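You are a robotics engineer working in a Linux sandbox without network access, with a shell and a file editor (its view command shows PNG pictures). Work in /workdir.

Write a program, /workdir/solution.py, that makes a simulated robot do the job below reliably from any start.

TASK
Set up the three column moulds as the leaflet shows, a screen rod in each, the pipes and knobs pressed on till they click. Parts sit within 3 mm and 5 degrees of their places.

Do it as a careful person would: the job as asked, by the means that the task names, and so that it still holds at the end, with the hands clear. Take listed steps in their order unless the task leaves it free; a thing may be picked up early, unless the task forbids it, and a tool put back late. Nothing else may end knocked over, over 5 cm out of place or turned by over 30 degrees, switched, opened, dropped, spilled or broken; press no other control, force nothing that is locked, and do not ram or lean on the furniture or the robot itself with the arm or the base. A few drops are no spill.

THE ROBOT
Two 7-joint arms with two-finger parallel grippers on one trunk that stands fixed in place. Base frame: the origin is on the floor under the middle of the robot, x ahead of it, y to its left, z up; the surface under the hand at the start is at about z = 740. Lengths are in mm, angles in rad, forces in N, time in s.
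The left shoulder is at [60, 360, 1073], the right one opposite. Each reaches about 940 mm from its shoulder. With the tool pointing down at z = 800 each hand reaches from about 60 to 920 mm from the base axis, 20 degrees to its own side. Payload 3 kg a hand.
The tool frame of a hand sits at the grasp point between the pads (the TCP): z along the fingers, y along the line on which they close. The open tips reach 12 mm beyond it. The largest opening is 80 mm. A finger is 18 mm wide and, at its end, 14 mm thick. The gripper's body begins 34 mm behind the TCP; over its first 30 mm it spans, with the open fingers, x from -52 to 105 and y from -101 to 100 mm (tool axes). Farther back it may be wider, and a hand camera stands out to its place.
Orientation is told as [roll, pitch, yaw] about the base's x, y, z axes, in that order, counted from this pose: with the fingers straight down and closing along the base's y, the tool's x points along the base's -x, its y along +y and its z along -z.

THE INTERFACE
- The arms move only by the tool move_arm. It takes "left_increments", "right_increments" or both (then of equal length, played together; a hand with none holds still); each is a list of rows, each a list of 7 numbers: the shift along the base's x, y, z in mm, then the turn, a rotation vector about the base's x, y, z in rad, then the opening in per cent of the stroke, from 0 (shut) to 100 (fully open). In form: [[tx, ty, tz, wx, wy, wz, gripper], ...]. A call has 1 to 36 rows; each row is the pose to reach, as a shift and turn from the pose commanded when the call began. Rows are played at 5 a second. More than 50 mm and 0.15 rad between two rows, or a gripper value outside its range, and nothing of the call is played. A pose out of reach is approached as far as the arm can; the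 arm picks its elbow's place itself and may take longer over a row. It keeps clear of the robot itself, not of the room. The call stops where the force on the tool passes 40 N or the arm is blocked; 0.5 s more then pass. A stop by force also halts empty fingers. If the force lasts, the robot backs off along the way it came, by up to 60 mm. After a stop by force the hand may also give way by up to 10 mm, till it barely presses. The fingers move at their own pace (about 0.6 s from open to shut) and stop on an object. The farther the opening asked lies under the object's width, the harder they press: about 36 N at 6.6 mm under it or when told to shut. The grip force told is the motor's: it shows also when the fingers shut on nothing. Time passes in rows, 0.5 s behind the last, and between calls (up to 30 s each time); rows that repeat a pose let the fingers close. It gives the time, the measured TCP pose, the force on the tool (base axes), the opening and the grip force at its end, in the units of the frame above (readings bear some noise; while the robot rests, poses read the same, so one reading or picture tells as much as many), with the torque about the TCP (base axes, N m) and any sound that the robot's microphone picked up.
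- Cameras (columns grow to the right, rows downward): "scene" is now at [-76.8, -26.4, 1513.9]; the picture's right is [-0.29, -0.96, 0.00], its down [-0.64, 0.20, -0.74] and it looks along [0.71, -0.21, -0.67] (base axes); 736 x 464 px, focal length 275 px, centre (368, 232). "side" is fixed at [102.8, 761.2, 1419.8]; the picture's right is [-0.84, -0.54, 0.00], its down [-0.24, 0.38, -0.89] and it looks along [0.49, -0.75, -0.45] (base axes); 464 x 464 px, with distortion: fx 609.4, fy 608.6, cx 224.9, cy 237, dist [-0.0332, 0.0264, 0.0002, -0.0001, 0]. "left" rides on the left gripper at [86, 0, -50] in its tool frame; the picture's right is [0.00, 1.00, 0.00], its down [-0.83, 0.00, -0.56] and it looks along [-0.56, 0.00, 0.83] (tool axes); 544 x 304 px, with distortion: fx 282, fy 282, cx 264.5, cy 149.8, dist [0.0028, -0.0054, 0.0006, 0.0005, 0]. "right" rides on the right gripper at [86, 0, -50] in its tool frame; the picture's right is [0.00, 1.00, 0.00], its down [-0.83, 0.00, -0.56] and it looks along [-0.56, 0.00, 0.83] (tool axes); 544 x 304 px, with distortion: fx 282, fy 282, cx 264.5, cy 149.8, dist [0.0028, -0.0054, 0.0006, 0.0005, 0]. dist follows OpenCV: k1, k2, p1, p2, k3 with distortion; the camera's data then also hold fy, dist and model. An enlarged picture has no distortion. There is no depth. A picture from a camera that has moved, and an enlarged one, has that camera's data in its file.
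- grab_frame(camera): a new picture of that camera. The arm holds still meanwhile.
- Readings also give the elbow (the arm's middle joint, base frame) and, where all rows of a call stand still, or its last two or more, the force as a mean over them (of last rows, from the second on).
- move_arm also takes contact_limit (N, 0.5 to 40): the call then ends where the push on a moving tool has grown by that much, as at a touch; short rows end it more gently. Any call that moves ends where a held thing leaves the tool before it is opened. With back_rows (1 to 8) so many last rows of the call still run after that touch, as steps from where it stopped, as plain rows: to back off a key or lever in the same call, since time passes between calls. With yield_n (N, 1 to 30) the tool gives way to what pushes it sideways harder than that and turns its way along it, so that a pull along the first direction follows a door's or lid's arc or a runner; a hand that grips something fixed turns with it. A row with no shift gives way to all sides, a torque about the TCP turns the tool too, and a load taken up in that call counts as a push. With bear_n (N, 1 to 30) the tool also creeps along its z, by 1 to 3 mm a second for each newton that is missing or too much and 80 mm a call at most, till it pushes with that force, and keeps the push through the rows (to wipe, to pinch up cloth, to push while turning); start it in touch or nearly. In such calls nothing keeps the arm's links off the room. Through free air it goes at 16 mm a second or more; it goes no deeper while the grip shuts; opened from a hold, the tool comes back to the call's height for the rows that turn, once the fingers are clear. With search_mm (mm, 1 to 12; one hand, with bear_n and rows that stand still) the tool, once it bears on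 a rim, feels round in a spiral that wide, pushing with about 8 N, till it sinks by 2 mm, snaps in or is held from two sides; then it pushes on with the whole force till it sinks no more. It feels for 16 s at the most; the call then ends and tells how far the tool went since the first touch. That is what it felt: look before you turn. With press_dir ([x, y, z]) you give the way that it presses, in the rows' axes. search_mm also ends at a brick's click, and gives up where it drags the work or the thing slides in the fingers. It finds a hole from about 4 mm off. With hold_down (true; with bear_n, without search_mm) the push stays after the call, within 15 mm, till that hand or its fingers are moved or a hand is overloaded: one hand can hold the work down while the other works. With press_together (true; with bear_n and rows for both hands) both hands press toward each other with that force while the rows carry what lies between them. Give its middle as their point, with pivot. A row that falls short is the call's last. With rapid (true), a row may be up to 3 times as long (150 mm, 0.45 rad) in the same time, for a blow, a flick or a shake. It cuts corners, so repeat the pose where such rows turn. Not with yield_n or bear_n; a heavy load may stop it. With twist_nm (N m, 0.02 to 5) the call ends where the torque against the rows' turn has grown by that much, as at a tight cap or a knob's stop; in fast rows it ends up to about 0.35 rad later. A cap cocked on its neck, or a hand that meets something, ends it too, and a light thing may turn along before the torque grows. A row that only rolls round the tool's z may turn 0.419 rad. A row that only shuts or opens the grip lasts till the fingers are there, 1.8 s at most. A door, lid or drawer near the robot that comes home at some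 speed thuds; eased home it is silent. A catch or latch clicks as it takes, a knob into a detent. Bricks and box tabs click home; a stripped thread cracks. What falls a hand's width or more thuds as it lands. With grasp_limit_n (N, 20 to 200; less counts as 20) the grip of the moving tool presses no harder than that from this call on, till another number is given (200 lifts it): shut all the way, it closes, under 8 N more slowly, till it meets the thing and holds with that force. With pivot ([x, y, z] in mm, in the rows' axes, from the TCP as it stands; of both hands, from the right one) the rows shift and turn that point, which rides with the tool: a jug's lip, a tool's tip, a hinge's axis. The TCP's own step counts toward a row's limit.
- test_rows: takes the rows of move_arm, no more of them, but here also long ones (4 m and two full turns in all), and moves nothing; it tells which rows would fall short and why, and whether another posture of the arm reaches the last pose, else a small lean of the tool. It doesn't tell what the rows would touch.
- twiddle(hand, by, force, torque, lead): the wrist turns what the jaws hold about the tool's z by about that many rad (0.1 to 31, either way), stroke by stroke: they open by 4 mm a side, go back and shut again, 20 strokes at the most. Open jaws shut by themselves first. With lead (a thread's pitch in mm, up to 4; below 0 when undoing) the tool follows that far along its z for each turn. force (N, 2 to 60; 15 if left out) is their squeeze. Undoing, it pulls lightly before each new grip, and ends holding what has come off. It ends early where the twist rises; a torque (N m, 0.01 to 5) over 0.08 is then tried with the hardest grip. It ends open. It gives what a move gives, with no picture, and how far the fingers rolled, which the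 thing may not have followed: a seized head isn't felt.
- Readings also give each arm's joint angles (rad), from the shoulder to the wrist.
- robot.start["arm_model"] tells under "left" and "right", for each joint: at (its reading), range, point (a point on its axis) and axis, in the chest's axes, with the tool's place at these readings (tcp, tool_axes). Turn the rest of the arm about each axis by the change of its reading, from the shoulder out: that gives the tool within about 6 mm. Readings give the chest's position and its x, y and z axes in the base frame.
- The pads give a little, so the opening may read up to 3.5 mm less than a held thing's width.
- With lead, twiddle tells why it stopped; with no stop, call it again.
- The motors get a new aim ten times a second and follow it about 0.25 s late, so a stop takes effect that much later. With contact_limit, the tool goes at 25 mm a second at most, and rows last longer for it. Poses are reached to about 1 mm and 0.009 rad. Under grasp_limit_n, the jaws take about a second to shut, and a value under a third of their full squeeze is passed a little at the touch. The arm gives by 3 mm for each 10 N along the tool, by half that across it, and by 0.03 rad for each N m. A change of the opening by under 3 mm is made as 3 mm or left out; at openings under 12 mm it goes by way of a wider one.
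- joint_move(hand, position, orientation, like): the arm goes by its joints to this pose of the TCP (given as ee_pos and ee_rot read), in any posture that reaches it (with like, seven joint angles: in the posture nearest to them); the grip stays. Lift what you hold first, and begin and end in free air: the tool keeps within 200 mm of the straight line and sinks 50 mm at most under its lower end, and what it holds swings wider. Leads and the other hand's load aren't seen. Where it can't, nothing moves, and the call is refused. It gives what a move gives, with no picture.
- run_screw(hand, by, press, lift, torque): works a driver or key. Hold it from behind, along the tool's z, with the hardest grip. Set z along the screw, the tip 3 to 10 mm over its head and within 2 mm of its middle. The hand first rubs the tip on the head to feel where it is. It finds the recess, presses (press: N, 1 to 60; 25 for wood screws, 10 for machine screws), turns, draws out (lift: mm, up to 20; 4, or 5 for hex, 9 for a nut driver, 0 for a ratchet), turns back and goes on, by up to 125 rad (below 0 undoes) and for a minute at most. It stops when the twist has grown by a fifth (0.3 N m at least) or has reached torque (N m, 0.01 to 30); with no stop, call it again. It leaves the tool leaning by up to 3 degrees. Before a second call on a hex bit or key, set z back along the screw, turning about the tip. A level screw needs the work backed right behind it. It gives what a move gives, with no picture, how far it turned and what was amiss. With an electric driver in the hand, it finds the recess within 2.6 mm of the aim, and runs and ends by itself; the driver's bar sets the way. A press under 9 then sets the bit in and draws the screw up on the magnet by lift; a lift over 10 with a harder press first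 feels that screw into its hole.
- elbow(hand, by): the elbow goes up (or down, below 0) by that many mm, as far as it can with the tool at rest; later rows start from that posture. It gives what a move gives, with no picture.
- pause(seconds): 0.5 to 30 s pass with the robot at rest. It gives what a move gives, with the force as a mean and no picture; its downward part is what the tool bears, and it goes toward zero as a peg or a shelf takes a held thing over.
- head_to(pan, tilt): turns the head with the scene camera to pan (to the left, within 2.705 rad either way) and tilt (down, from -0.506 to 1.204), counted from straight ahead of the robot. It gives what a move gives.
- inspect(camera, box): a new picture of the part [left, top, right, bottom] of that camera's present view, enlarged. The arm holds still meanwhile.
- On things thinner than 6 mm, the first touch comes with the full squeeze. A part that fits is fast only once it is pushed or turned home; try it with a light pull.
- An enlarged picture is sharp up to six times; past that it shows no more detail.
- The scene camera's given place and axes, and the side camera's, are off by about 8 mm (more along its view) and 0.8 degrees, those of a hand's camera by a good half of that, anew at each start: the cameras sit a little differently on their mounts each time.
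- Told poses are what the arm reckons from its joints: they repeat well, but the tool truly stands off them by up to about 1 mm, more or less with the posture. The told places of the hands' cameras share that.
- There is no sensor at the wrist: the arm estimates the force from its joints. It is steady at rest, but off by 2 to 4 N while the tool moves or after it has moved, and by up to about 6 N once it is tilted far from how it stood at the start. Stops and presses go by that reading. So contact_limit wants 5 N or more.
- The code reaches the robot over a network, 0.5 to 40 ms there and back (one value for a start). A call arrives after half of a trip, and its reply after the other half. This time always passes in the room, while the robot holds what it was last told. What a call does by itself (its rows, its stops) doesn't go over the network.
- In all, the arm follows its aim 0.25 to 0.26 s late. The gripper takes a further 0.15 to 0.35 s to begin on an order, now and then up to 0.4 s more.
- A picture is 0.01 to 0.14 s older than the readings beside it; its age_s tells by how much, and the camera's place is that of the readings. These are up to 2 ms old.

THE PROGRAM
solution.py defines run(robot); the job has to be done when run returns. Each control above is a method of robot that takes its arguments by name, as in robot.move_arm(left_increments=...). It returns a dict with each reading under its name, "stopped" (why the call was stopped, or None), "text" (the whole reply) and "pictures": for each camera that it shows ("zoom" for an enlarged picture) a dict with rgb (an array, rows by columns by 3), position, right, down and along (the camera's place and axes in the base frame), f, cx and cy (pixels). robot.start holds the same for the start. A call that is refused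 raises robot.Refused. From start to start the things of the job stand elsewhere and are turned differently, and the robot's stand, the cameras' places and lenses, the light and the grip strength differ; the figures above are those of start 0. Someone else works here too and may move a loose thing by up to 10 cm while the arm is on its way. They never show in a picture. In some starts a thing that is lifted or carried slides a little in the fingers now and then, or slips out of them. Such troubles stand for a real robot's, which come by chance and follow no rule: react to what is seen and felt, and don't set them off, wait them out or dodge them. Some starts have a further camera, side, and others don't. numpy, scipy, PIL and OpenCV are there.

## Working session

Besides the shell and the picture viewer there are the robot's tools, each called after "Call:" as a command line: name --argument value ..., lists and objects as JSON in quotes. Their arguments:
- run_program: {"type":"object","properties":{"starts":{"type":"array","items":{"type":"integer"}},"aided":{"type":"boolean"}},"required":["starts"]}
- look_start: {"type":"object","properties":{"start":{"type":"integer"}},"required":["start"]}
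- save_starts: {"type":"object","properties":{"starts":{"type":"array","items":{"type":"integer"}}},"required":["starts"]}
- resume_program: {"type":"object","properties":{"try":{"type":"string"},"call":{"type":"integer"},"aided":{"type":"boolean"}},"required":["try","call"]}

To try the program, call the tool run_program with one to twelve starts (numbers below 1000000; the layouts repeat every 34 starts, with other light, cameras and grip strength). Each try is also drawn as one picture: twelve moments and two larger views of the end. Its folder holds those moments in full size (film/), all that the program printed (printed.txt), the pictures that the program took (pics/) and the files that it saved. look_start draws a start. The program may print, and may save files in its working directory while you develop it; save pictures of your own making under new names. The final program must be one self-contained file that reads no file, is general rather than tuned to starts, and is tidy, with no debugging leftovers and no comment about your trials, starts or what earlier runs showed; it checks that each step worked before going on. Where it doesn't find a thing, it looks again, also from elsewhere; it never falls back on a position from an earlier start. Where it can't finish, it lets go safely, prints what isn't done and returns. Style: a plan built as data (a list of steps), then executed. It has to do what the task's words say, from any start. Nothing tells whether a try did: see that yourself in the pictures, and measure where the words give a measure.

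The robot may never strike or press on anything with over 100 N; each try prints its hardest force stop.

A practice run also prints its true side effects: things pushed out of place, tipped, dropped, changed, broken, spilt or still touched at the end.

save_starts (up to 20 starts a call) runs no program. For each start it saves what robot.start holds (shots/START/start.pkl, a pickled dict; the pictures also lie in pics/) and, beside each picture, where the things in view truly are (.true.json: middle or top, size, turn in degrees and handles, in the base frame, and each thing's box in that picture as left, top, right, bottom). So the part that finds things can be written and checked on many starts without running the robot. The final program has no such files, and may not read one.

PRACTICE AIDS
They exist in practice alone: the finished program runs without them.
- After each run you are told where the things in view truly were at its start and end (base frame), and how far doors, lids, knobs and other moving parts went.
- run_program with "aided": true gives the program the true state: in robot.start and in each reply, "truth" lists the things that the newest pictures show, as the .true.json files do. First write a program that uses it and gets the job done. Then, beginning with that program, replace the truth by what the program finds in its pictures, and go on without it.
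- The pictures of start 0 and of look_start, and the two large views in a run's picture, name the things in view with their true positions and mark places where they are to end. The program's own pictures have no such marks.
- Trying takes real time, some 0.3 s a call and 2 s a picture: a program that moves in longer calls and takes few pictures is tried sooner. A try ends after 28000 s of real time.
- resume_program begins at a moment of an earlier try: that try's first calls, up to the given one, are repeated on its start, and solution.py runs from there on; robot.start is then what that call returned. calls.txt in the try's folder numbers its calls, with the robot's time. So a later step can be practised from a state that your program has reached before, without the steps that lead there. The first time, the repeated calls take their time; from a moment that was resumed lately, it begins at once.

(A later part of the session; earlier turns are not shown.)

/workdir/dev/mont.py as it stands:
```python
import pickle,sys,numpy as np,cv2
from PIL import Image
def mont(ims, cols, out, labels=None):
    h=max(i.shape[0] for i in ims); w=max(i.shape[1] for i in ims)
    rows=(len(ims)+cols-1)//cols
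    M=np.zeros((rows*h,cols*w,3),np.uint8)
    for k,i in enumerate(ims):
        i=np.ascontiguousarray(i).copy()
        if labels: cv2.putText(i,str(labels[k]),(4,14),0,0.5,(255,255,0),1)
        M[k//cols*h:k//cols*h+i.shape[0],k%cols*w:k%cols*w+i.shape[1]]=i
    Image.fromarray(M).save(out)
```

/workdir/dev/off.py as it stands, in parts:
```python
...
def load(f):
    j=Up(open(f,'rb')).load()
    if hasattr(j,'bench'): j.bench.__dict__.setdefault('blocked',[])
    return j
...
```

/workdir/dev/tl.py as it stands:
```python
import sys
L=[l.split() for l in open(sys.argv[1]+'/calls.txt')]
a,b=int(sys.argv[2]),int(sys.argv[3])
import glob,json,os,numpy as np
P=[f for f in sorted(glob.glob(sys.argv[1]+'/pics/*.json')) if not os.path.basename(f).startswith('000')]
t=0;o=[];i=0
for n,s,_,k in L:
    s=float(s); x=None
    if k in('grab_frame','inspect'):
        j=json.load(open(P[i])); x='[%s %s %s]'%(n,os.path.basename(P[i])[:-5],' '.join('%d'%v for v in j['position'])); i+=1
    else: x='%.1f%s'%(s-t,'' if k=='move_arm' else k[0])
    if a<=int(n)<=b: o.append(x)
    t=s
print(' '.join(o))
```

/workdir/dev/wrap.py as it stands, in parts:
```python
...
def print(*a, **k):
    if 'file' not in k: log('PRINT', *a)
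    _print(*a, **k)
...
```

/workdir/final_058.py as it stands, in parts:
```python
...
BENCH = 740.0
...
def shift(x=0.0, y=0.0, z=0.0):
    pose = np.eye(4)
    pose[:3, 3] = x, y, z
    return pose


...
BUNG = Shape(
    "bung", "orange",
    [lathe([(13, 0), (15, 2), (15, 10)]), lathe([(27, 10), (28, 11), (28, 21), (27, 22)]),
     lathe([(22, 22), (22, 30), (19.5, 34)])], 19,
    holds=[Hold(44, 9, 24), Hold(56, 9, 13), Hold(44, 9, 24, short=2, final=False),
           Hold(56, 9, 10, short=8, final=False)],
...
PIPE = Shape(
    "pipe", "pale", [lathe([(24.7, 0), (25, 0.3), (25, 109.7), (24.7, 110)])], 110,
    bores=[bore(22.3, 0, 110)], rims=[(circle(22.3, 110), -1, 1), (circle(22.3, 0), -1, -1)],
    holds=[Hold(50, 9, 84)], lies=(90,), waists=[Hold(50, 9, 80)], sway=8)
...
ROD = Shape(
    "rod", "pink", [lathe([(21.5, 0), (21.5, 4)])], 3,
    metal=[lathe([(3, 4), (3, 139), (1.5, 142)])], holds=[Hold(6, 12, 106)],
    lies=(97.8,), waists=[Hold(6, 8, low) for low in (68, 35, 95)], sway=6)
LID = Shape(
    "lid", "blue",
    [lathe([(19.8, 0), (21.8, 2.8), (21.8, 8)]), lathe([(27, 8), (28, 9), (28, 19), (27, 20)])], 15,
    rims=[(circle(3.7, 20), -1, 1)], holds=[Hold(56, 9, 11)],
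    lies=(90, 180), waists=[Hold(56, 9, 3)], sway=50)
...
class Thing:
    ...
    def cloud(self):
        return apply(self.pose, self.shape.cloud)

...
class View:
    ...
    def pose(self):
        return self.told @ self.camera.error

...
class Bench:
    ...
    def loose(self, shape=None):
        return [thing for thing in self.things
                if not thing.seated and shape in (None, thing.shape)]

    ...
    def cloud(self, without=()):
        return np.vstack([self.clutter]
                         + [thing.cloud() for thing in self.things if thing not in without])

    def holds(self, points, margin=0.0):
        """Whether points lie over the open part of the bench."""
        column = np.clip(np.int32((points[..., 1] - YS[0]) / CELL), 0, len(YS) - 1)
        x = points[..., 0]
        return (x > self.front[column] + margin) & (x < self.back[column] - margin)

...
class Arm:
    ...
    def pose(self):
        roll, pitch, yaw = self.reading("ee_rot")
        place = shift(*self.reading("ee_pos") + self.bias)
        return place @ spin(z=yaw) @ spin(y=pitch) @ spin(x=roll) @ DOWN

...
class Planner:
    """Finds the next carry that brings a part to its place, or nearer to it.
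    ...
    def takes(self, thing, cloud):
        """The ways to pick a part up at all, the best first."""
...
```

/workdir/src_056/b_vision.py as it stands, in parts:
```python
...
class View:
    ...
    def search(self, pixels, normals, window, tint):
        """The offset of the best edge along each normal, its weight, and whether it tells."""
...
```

```bash
cd /workdir && python dev/tl.py runs/064_start343 120 225; grep -h "identify.*True" runs/0[3-6]*/log.txt | python -c "
import sys,re,numpy as np
R=[]
for l in sys.stdin:
    m=re.search(r'identify (\w+) True.*true\[([^\]]*)\] tilt (\d+)',l)
    if m:
        p=np.array(eval('['+m[2]+']')); R.append((round(min(np.linalg.norm([p[0]-60,p[1]-s,308]) for s in (360,-360))),m[1],list(map(int,p)),m[3]))
print(sorted(R)[-8:],len(R))"
```

```text
[120 144_right 550 -122 935] 1.0 2.7 1.7 4.8 [125 150_zoom 774 -298 963] 1.6 1.0 0.9 1.0 1.3 0.9 1.0 0.9 0.9 1.0 1.9 1.4 [138 164_zoom 773 -299 961] 2.5 [140 167_right 651 -112 959] 1.3 [142 169_right 650 -111 935] 1.0 2.5 1.6 1.4 1.8 [148 175_right 493 -60 1110] 3.4 [150 178_zoom 630 -105 990] 2.2 [152 180_zoom 609 -229 989] 2.2 [154 182_zoom 684 -330 990] 4.2 [156 184_right 776 -188 945] 1.3 [158 186_right 777 -189 922] 1.0 2.7 1.7 5.0 [163 192_zoom 768 -383 949] 1.6 1.0 0.9 1.0 1.5 0.7 1.0 0.9 1.0 0.9 0.9 1.6 1.3 [177 207_zoom 769 -384 947] 1.9t 4.6 [180 210_right 752 -57 904] 3.8 [182 213_right 752 -56 835] 1.0 3.4 1.7 2.1 3.4 [188 219_right 632 -90 1100] 2.3 [190 221_right 492 -60 1110] 3.5 [192 224_zoom 442 -113 990] 2.2 [194 226_zoom 433 -238 990] 2.2 [196 228_zoom 514 -332 989] 3.3 [198 230_right 493 -320 1110] 4.0 [200 232_right 542 120 1099] 5.0 [202 234_right 663 -559 1089] 2.2 [204 237_right 492 -580 1110] 4.5 [206 239_right 691 -64 1080] 2.9 [208 241_right 624 -272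 1060] 4.2 [210 243_right 623 -248 1060] 3.7 [212 245_right 678 -598 1080] 2.7 [214 248_right 398 -639 1090] 2.9 [216 250_right 397 -359 1090] 3.1 [218 252_right 397 -60 1090] 3.9 [220 254_zoom 718 -271 1031] 2.2 [222 256_zoom 664 -384 1032] 2.2 [224 258_zoom 709 -501 1033] 6.1
[(899, 'pipe', [825, -2, 765], '90'), (904, 'bung', [862, 79, 757], '0'), (908, 'bung', [836, -4, 757], '0'), (908, 'bung', [866, 76, 757], '0'), (915, 'pipe', [883, -105, 795], '0'), (929, 'bung', [869, 22, 757], '0'), (933, 'bung', [872, -18, 757], '0'), (934, 'bung', [872, -17, 757], '0')] 69
```

View /workdir/runs/064_start343/film.png

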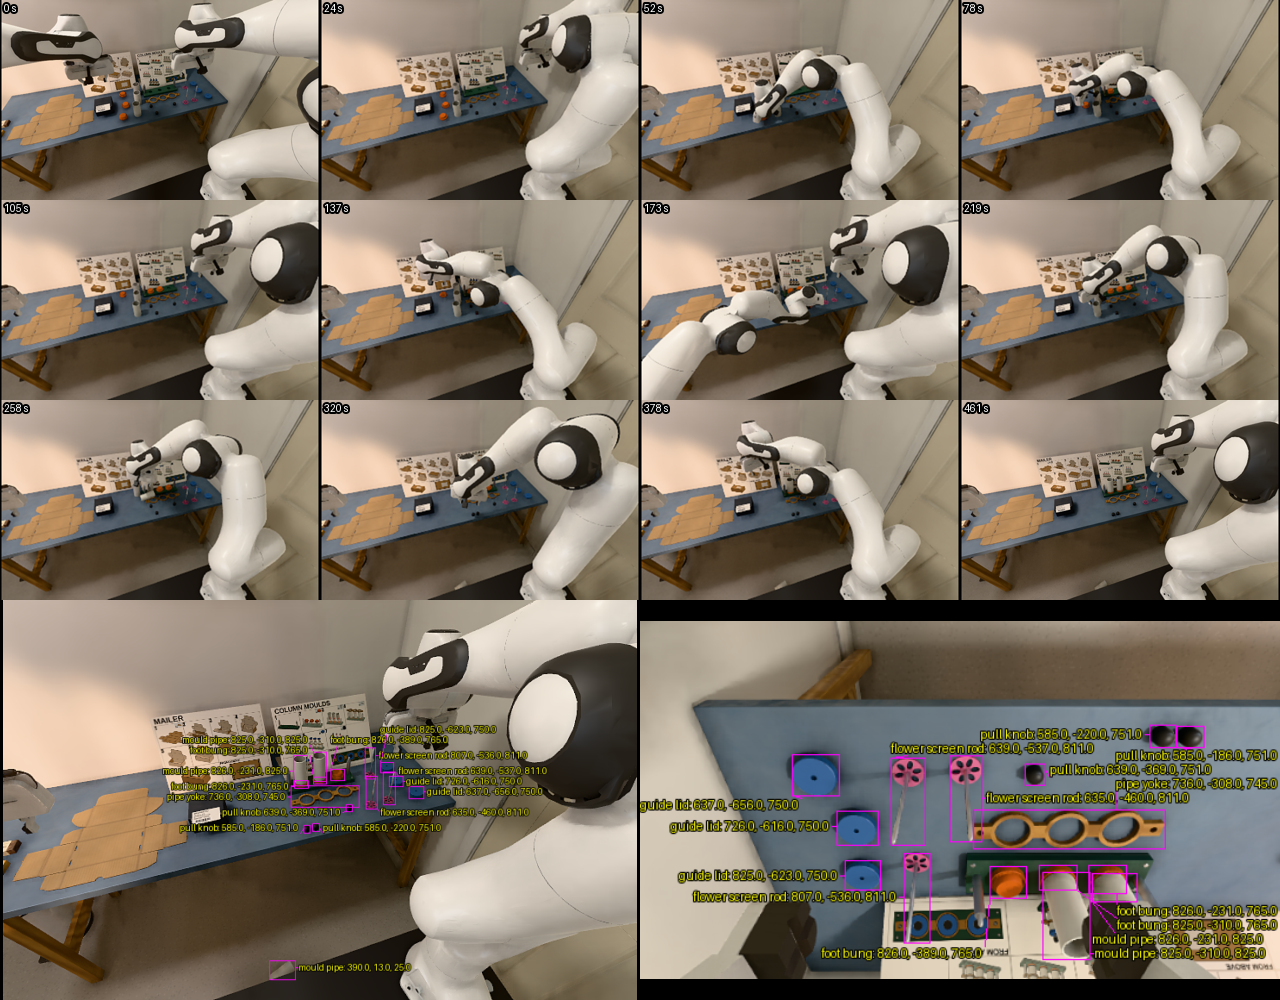

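```bash
cd /workdir && python - <<'E'
import cv2,numpy as np
d='runs/064_start343/pics/'
ns=['175_right','180_zoom','210_right','213_right','219_right','221_right']
ims=[]
for n in ns:
    im=cv2.rotate(cv2.resize(cv2.imread(d+n+'.png'),(544,304)),cv2.ROTATE_180); cv2.putText(im,n,(5,18),0,0.6,(0,255,255),2); ims.append(im)
cv2.imwrite('/tmp/m.png',np.vstack([np.hstack(ims[i:i+3]) for i in (0,3)]))
import json
for n in ns[2:4]: j=json.load(open(d+n+'.json')); print(j['position'],j['along'],j['right'])
E
```

```text
[752.7, -57.0, 904.7] [0.1033, -0.9288, -0.3559] [0.9939, 0.11, 0.0018]
[752.8, -56.7, 835.0] [0.1043, -0.9287, -0.3559] [0.9938, 0.1109, 0.0019]
```

View /tmp/m.png

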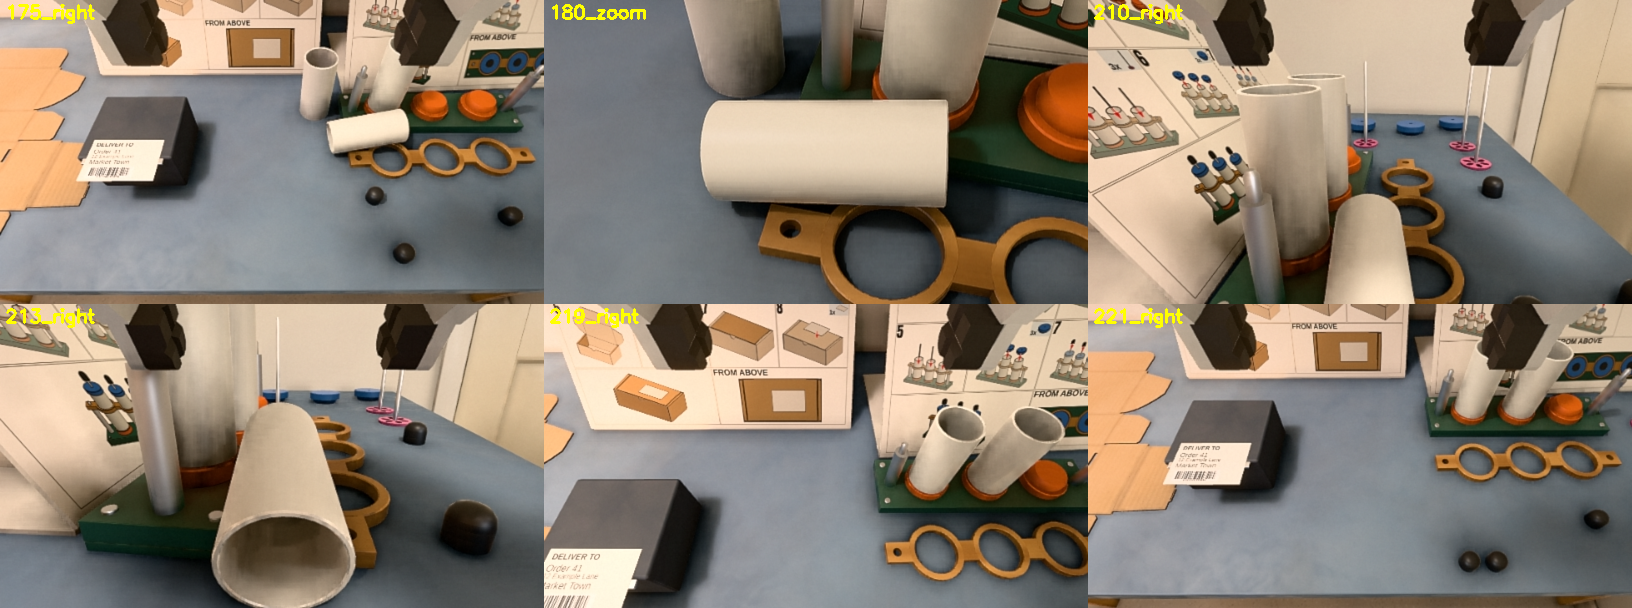

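```bash
cd /workdir && cat > dev/t48.py <<'E'
import glob,re,collections
C=collections.Counter()
for f in sorted(glob.glob('runs/0[2-6]*/log.txt')):
    L=open(f).read().split('\n'); ev=[]
    for l in L:
        m=re.search(r' fetch (\w+) (\w+) .*lean ([\d.]+)',l)
        if m: ev.append([m[2],float(m[3]),'',0])
        if ev and 'held [' in l: ev[-1][3]=1
        m=re.search(r'stopped in row (\d+).*left the tool',l)
        if m and ev: ev[-1][2]='r'+m[1]
        if ev and 'left the fingers' in l and not ev[-1][2]: ev[-1][2]='r?'
    ev=[e for e in ev if e[3]]
    if any(e[2] for e in ev) and len(ev)>8:
        print(f[5:17],' '.join(e[0][0]+('F' if e[1]>0.86 else '')+('!'+e[2] if e[2] else '') for e in ev))
        for e in ev: C[e[0],e[1]>0.86,bool(e[2])]+=1
print(sorted(C.items()))
E
python dev/t48.py
```

```text
022_start44/ b!r2 b b b b b b b b b b b b
022_start49/ b b b b p p p y y r r r l!r12 l l l k k k
022_start50/ b b p b b p!r5 p p p y y r r r l l l k k k
024_start38/ b b b b p p p y y r r r l l!r4 l l k k k
027_start45/ b!r6 b b b b p p!r6 p p y y r r r l!r5 l l l k k k
027_start46/ b b p b!r12 b p p p y y r!r15 r r l l l k k k
027_start68/ b b b!r5 b b p p p y r r r l l l k k k
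031_start75/ b b b b p!r4 p p p y y r r r l l!r5 l l k k k
031_start76/ b b p b p p p y y r r r l l l!r4 l k k k
041_start139 b b b b b p p!r8 p p y y r r r l l l k k k
041_start27/ b b b p p p y y!r20 y r r r l l l k k k
042_start103 b b p b b p p p y y r r r l!r4 l l l k k k
042_start126 b b b b p p p y y!r8 y r r r l l l k k k
042_start181 b b!r14 b b bF bF bF b p p p y y r r r l l l k k k
044_start33/ b b p b p p p y!r6 y y r r r l l l k k k
052_start136 b b b b p p p y r r r l l!r8 l l k k k
057_start307 b b p b!r6 b p p p y y r r r l l!r6 l l k k k
057_start309 b b b!r14 b b p p p y y r r r l!r5 l l l k k k
057_start311 b b p b p p p y y r r r l!r7 l l lF!r5 lF lF l k k k
057_start316 b b b b p p p!r6 pF!r4 pF p y y!r6 y r r r l l l k k k
057_start317 b!r4 b b b b p p!r5 p p!r5 p y y r r r l l l k k k
[(('bung', False, False), 87), (('bung', False, True), 8), (('bung', True, False), 3), (('knob', False, False), 60), (('lid', False, False), 60), (('lid', False, True), 10), (('lid', True, False), 2), (('lid', True, True), 1), (('pipe', False, False), 67), (('pipe', False, True), 7), (('pipe', True, False), 1), (('pipe', True, True), 1), (('rod', False, False), 59), (('rod', False, True), 1), (('yoke', False, False), 38), (('yoke', False, True), 4)]
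```

```bash
cd /workdir && cat > solution.py <<'E'
def run(robot):
    s = robot.start
    def show(r):
        g = robot.grab_frame(camera="right")
        print([r["right_" + k] for k in ("ee_pos", "ee_rot", "gripper_width", "gripper_force", "force")], r["stopped"],
              [(t["centre"], t["tilt"], t["yaw"]) for t in g["truth"] if "pipe" == t["name"].split()[-1] and t["tilt"] > 5])
    show(s)
    for _ in range(3):
        show(robot.move_arm(right_increments=[[0, 0, 17 * k, 0, 0, 0, 0] for k in (1, 2, 3)]))
E
```

```text
(no output)
```

Call:
resume_program --try "064_start343" --call 185 --aided true

```text
start 343: the program ran to its end; ended at 312 s after 7 calls; force stops 0; side effects: column pipe1 on the floor; picture: runs/065_start343/film.png
truly, at the start (base frame, mm): foot bung middle [621.0, 18.0, 757.0], turned -122.0 degrees; flower screen rod middle [639.0, -537.0, 811.0], turned -75.0 degrees; guide lid middle [637.0, -656.0, 750.0], turned -93.0 degrees; foot bung middle [731.0, -13.0, 757.0], turned -92.0 degrees; flower screen rod middle [635.0, -460.0, 811.0], turned -82.0 degrees; guide lid middle [726.0, -616.0, 750.0], turned -77.0 degrees; foot bung middle [859.0, -7.0, 757.0], turned -108.0 degrees; flower screen rod middle [807.0, -536.0, 811.0], turned -116.0 degrees; guide lid middle [825.0, -623.0, 750.0], turned -81.0 degrees; pipe yoke middle [736.0, -308.0, 745.0], turned -89.0 degrees; mould pipe middle [627.0, -83.0, 795.0], turned -9.0 degrees; pull knob middle [670.0, -193.0, 751.0], turned -5.0 degrees; mould pipe middle [737.0, -108.0, 795.0], turned 27.0 degrees; pull knob middle [591.0, -214.0, 751.0], turned -3.0 degrees; mould pipe middle [840.0, -121.0, 795.0], turned 5.0 degrees; pull knob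 middle [639.0, -369.0, 751.0], turned -23.0 degrees
truly, at the end (base frame, mm): foot bung middle [826.0, -231.0, 765.0], turned -136.0 degrees; flower screen rod middle [639.0, -537.0, 811.0], turned -75.0 degrees; guide lid middle [637.0, -656.0, 750.0], turned -93.0 degrees; foot bung middle [825.0, -310.0, 765.0], turned -116.0 degrees; flower screen rod middle [635.0, -460.0, 811.0], turned -82.0 degrees; guide lid middle [726.0, -616.0, 750.0], turned -77.0 degrees; foot bung middle [826.0, -389.0, 765.0], turned -70.0 degrees; flower screen rod middle [807.0, -536.0, 811.0], turned -116.0 degrees; guide lid middle [825.0, -623.0, 750.0], turned -81.0 degrees; pipe yoke middle [735.0, -309.0, 745.0], turned -88.0 degrees; mould pipe middle [826.0, -231.0, 825.0], turned 18.0 degrees; pull knob middle [670.0, -193.0, 751.0], turned -5.0 degrees; mould pipe middle [758.0, -128.0, 780.0], turned -34.0 degrees; pull knob middle [591.0, -214.0, 751.0], turned -3.0 degrees; mould pipe middle [825.0, -310.0, 825.0], turned 10.0 degrees; pull knob middle [639.0, -369.0, 751.0], turned -23.0 degrees
[[761.9, -156.1, 771.8], [-0.002, -0.618, -1.451], 49.2, 34.4, [-0.7, 0.4, 0.9]] None [([766.0, -192.0, 772.0], 83, 7.0)]
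[[762.0, -155.9, 822.7], [-0.002, -0.616, -1.451], 49.2, 33.2, [0.8, 0.9, 1.7]] None [([766.0, -191.0, 823.0], 83, 7.0)]
[[761.9, -156.0, 873.7], [-0.004, -0.616, -1.451], 50.2, 0.0, [0.8, 0.1, 1.8]] None [([758.0, -182.0, 807.0], 142, 10.0)]
[[761.8, -155.9, 879.1], [-0.002, -0.616, -1.451], 7.8, 0.0, [-0.1, 0.4, 1.2]] stopped in row 1 (right hand): the held thing left the tool; the commanded pose is now the measured one [([762.0, -131.0, 783.0], 97, -31.0)]
```

```bash
cd /workdir && cp final_058.py solution.py && cat > dev/t49.py <<'E'
exec(open('dev/off.py').read())
rng=np.random.default_rng(0); first={BUNG:0,PIPE:3,ROD:7,LID:10}
names=sys.argv[1].split(',')
for shape,k in first.items():
    if shape.name not in names: continue
    n=0; bad=[]; used=Counter()
    for d in sorted(glob.glob('runs/057_*'))[::2]:
        S=sorted(glob.glob(d+'/state_*.pkl')); j=load(S[k]); b=j.bench
        fixed=b.cloud(b.loose()); low=cKDTree(fixed[fixed[:,2]>BENCH+3,:2])
        for part in b.loose(shape):
            for _ in range(25):
                r,a=rng.uniform(40,100),rng.uniform(0,6.283)
                t=Thing(shape,shift(r*np.cos(a),r*np.sin(a))@part.pose)
                R=norm(shape.corners[:,:2],axis=1).max()
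                if low.query(t.pose[:2,3])[0]<R+12 or not b.holds(t.cloud(),8).all(): continue
                n+=1
                if t.pose[0,3]<800 and t.pose[1,3]>-660 and t.pose[1,3]<40: continue
                T=Planner(b,j.arms).takes(t,fixed) or Planner(b,j.arms,True).takes(t,fixed)
                if not T: bad.append((int(t.pose[0,3]),int(t.pose[1,3]),int(min(norm(shift(z=25)@t.pose@(0,0,0,1)-np.r_[a.shoulder,1]) for a in j.arms))))
                else: used[T[0].hold.short]+=1
    print(shape.name,len(bad),'of',n,dict(used),sorted(bad,key=lambda x:x[2]))
E
(python dev/t49.py bung,pipe > /tmp/a.txt & python dev/t49.py rod,lid; wait; cat /tmp/a.txt)
```

```text
rod 0 of 339 {0.0: 35} []
lid 4 of 381 {0.0: 170} [(881, -707, 943), (898, -680, 949), (900, -681, 951), (902, -682, 952)]
bung 5 of 283 {0.0: 77, 2: 11, 8: 1} [(857, 78, 899), (867, 96, 904), (859, 64, 905), (865, 71, 909), (895, 26, 951)]
pipe 0 of 321 {0.0: 66} []
```

```bash
cd /workdir; ls; md5sum solution.py final_058.py; cat src/a_shapes.py
```

```text
build.py
dev
final_032.py
final_043.py
final_053.py
final_058.py
lay.py
pics
runs
shots
solution.py
src
src_012
src_019
src_022
src_029
src_031
src_035
src_042
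src_050
src_053
src_055
src_056
start0
a316fc6519642d5bf082548f02050992  solution.py
a316fc6519642d5bf082548f02050992  final_058.py
"""Sets up the three column moulds: bungs, pipes, yoke, screen rods, lids and knobs.

Lengths are in mm and poses are 4 x 4 matrices in the robot's base frame. The parts are found
by fitting their outlines to pictures from the hand cameras, which are first calibrated on the
fixed base plate. Each part is looked at again between the fingers and over its place.
"""
from collections import Counter, namedtuple
from contextlib import suppress
from itertools import islice, product, takewhile

import cv2
import numpy as np
from numpy.linalg import inv, norm
from scipy import ndimage
from scipy.spatial import ConvexHull, cKDTree
from scipy.spatial.transform import Rotation

BENCH = 740.0


# ---------------------------------------------------------------- geometry

def shift(x=0.0, y=0.0, z=0.0):
    pose = np.eye(4)
    pose[:3, 3] = x, y, z
    return pose


def spin(x=0.0, y=0.0, z=0.0):
    pose = np.eye(4)
    pose[:3, :3] = Rotation.from_rotvec([x, y, z]).as_matrix()
    return pose


def turn_of(pose):
    return Rotation.from_matrix(pose[:3, :3]).as_rotvec()


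def place_of(pose):
    return pose[:3, 3].copy()


def distance(first, second):
    return norm(first[:2, 3] - second[:2, 3])


def tilt_of(pose):
    return np.arccos(np.clip(pose[2, 2], -1, 1))


def heading_of(pose):
    return np.arctan2(-pose[0, 1], pose[1, 1])


def apply(pose, points):
    return np.asarray(points) @ pose[:3, :3].T + pose[:3, 3]


def ramp(value, low, high):
    return np.clip((value - low) / (high - low), 0, 1)


def wrap(angle, period=2 * np.pi):
    return (angle + period / 2) % period - period / 2


UP, DOWN = np.array([0.0, 0.0, 1.0]), np.diag([-1.0, 1.0, -1.0, 1.0])


def tool_pose(x, y, z, yaw=0.0, lean=0.0):
    """The tool pointing down, leant about the line on which the fingers close."""
    return shift(x, y, z) @ spin(z=yaw) @ spin(y=lean) @ DOWN


def circle(radius, z, x=0.0, y=0.0):
    angle = np.linspace(0, 2 * np.pi, 64, endpoint=False)
    return np.c_[x + radius * np.cos(angle), y + radius * np.sin(angle), np.full(64, float(z))]


def lathe(profile, x=0.0, y=0.0):
    return np.vstack([circle(radius, z, x, y) for radius, z in profile])


def cuboid(xs, ys, zs):
    return np.array(list(product(xs, ys, zs)), float)


def skin(corners, step=5.0):
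    """Points spread over the surface of a convex piece."""
    planes = np.unique(ConvexHull(corners).equations.round(3), axis=0)
    axes = [np.linspace(a, b, int((b - a) / step) + 2)
            for a, b in zip(corners.min(0), corners.max(0))]
    grid = cuboid(*axes)
    heights = grid @ planes[:, :3].T + planes[:, 3]
    height = heights.max(1)
    onto = grid - height[:, None] * planes[heights.argmax(1), :3]
    return onto[abs(height) < step / 2]


def resample(loop, step):
    closed = np.vstack([loop, loop[:1]])
    along = np.r_[0, np.cumsum(norm(np.diff(closed, axis=0), axis=1))]
    marks = np.linspace(0, along[-1], max(12, int(along[-1] / step)), endpoint=False)
    return np.column_stack([np.interp(marks, along, column) for column in closed.T])


# ---------------------------------------------------------------- the parts

# Colours, told by log red/green (a), log blue/green (b) and log brightness (v), all counted
# from the colour of the bench.
TINTS = {
    "orange": lambda a, b, v: ramp(a, 0.35, 0.6) * ramp(b, -0.1, -0.3),
    "ochre": lambda a, b, v: ramp(a, 0.15, 0.3) * ramp(a, 0.7, 0.55) * ramp(b, -0.25, -0.45),
    "pink": lambda a, b, v: ramp(a, 0.2, 0.45) * ramp(b, -0.15, 0.0),
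    "blue": lambda a, b, v: ramp(b - a, 0.15, 1.0) - 0.4 * ramp(b - a, 0.1, -0.3),
    "green": lambda a, b, v: ramp(a + b, -0.15, -0.35) * ramp(a, 0.02, -0.08),
    "black": lambda a, b, v: ramp(v, -0.1, -1.8),
    "pale": lambda a, b, v: ramp(a - b, 0.07, 0.17) * ramp(a - b, 0.65, 0.45)
    * ramp(a, 0.0, 0.05) * ramp(v, -0.25, 0.45),
    "bright": lambda a, b, v: 2.5 * v,
}

# A way to hold a part: the width between the pads, the gap left on each side before closing,
# the least height of the finger tips above the part's foot, the place along the part, the turn
# of the hand, how far the fingers stay short of the middle, and whether the part can be set in
# its place when held so.
Hold = namedtuple("Hold", "width gap low y yaw short final", defaults=(0.0, 0.0, 0.0, True))
ROUND = tuple(np.radians(np.arange(0, 360, 7.5)))


class Shape:
    """A part as convex pieces, with bores through it and rims that show on its faces.

    When it has fallen over it comes to rest in one of its `lies` (degrees from upright), and is
    taken by one of its `waists`. Let go within `sway` degrees of upright, it rights itself.
    """

    def __init__(self, name, tint, pieces, level, metal=(), bores=(), rims=(), holds=(),
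                 turns=ROUND, lies=(), waists=(), sway=0):
        self.name, self.tint, self.level, self.body, self.metal = name, tint, level, pieces, metal
        self.pieces = [(piece, tint) for piece in pieces] + [(piece, None) for piece in metal]
        self.bores, self.rims, self.holds, self.turns = bores, rims, holds, turns
        self.lies, self.waists, self.sway = np.radians(lies), waists, np.radians(sway)
        self.round = turns is ROUND
        self.corners = np.vstack([*pieces, *metal])
        self.cloud = np.vstack([skin(piece) for piece, _ in self.pieces])
        self.height = self.corners[:, 2].max()

    def lie(self, tilt):
        """The pose in which the part touches the ground at a tilt, its middle over the origin."""
        pose = spin(y=tilt) @ shift(z=-self.height / 2)
        return shift(z=-apply(pose, self.corners)[:, 2].min()) @ pose


def bore(radius, low, high, y=0.0):
    return circle(radius, low, y=y), circle(radius, high, y=y)


# A rim is a circle, the side of it that is brighter (1 inside, -1 outside), and the way it faces.
PITCH, POST, PLATE = 80.0, 128.0, 18.0
SOCKETS = (PITCH, 0.0, -PITCH)
BASE = Shape(
    "base", "green", [cuboid((-37.85, 37.85), (-144.8, 144.8), (0.6, PLATE))], PLATE,
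    metal=[lathe(profile, y=y) for y in (POST, -POST)
           for profile in ([(8, PLATE), (8, 90)], [(4, 90), (4, 104), (2, 107.2)])],
    rims=[(circle(15.5, PLATE, y=y), -1, 1) for y in SOCKETS]
    + [(circle(3.75, PLATE + 1.7, x, y), 1, 1) for x in (28, -28) for y in (135, -135)],
    turns=(0, np.pi))
BUNG = Shape(
    "bung", "orange",
    [lathe([(13, 0), (15, 2), (15, 10)]), lathe([(27, 10), (28, 11), (28, 21), (27, 22)]),
     lathe([(22, 22), (22, 30), (19.5, 34)])], 19,
    holds=[Hold(44, 9, 24), Hold(56, 9, 13), Hold(44, 9, 24, short=2, final=False),
           Hold(56, 9, 10, short=8, final=False)],
    lies=(36, 90, 123, 180), waists=[Hold(56, 9, 6)], sway=50)
PIPE = Shape(
    "pipe", "pale", [lathe([(24.7, 0), (25, 0.3), (25, 109.7), (24.7, 110)])], 110,
    bores=[bore(22.3, 0, 110)], rims=[(circle(22.3, 110), -1, 1), (circle(22.3, 0), -1, -1)],
    holds=[Hold(50, 9, 84)], lies=(90,), waists=[Hold(50, 9, 80)], sway=8)
YOKE = Shape(
    "yoke", "ochre",
    [cuboid((-11.8, 11.8), ys, (0, 10))
     for ys in ((-140.7, -108), (-52, -28), (28, 52), (108, 140.7))]
    + [lathe([(32.1, 0), (33, 0.9), (33, 9.1), (32.1, 10)], y=y) for y in SOCKETS], 8,
    bores=[bore(26, 0.9, 9.1, y) for y in SOCKETS] + [bore(5.2, 0, 10, y) for y in (POST, -POST)],
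    holds=[Hold(66, 7, 2.5, yaw=np.pi / 2)]
    + [Hold(31, 9, 2.5, PITCH / 2, yaw, final=False) for yaw in (0, np.pi)],
    turns=(0, np.pi), lies=(22, 45, 68))
ROD = Shape(
    "rod", "pink", [lathe([(21.5, 0), (21.5, 4)])], 3,
    metal=[lathe([(3, 4), (3, 139), (1.5, 142)])], holds=[Hold(6, 12, 106)],
    lies=(97.8,), waists=[Hold(6, 8, low) for low in (68, 35, 95)], sway=6)
LID = Shape(
    "lid", "blue",
    [lathe([(19.8, 0), (21.8, 2.8), (21.8, 8)]), lathe([(27, 8), (28, 9), (28, 19), (27, 20)])], 15,
    rims=[(circle(3.7, 20), -1, 1)], holds=[Hold(56, 9, 11)],
    lies=(90, 180), waists=[Hold(56, 9, 3)], sway=50)
KNOB = Shape(
    "knob", "black",
    [lathe([(11.2, 0), (11.5, 0.5), (11.5, 13), (10.4, 17.5), (7.3, 20.5), (2.6, 22)])], 11,
    holds=[Hold(23, 9, 3)], lies=(90,), waists=[Hold(23, 9, 0)], sway=25)
KIT = {PIPE: 3, ROD: 3, YOKE: 1, BUNG: 3, LID: 3, KNOB: 3}


class Thing:
    def __init__(self, shape, pose):
        self.shape, self.pose = shape, pose
        self.seated = shape is BASE

    def cloud(self):
        return apply(self.pose, self.shape.cloud)

    def middle(self):
        return apply(self.pose, (0, 0, self.shape.height / 2))

    def fallen(self):
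        return self.shape.round and tilt_of(self.pose) > 0.45

    def approach(self):
        """The side from which the fingers come: above, or square to a yoke that leans."""
        return UP if self.shape.round or tilt_of(self.pose) < 0.15 else self.pose[:3, 2]


def finger_boxes(opening):
    return [((-x, x), tuple(sorted((side * opening / 2, side * (opening / 2 + thick)))), zs)
            for side in (1, -1) for x, thick, zs in ((9, 15, (-6, 12)), (10.5, 28, (-34, -6)))]
```

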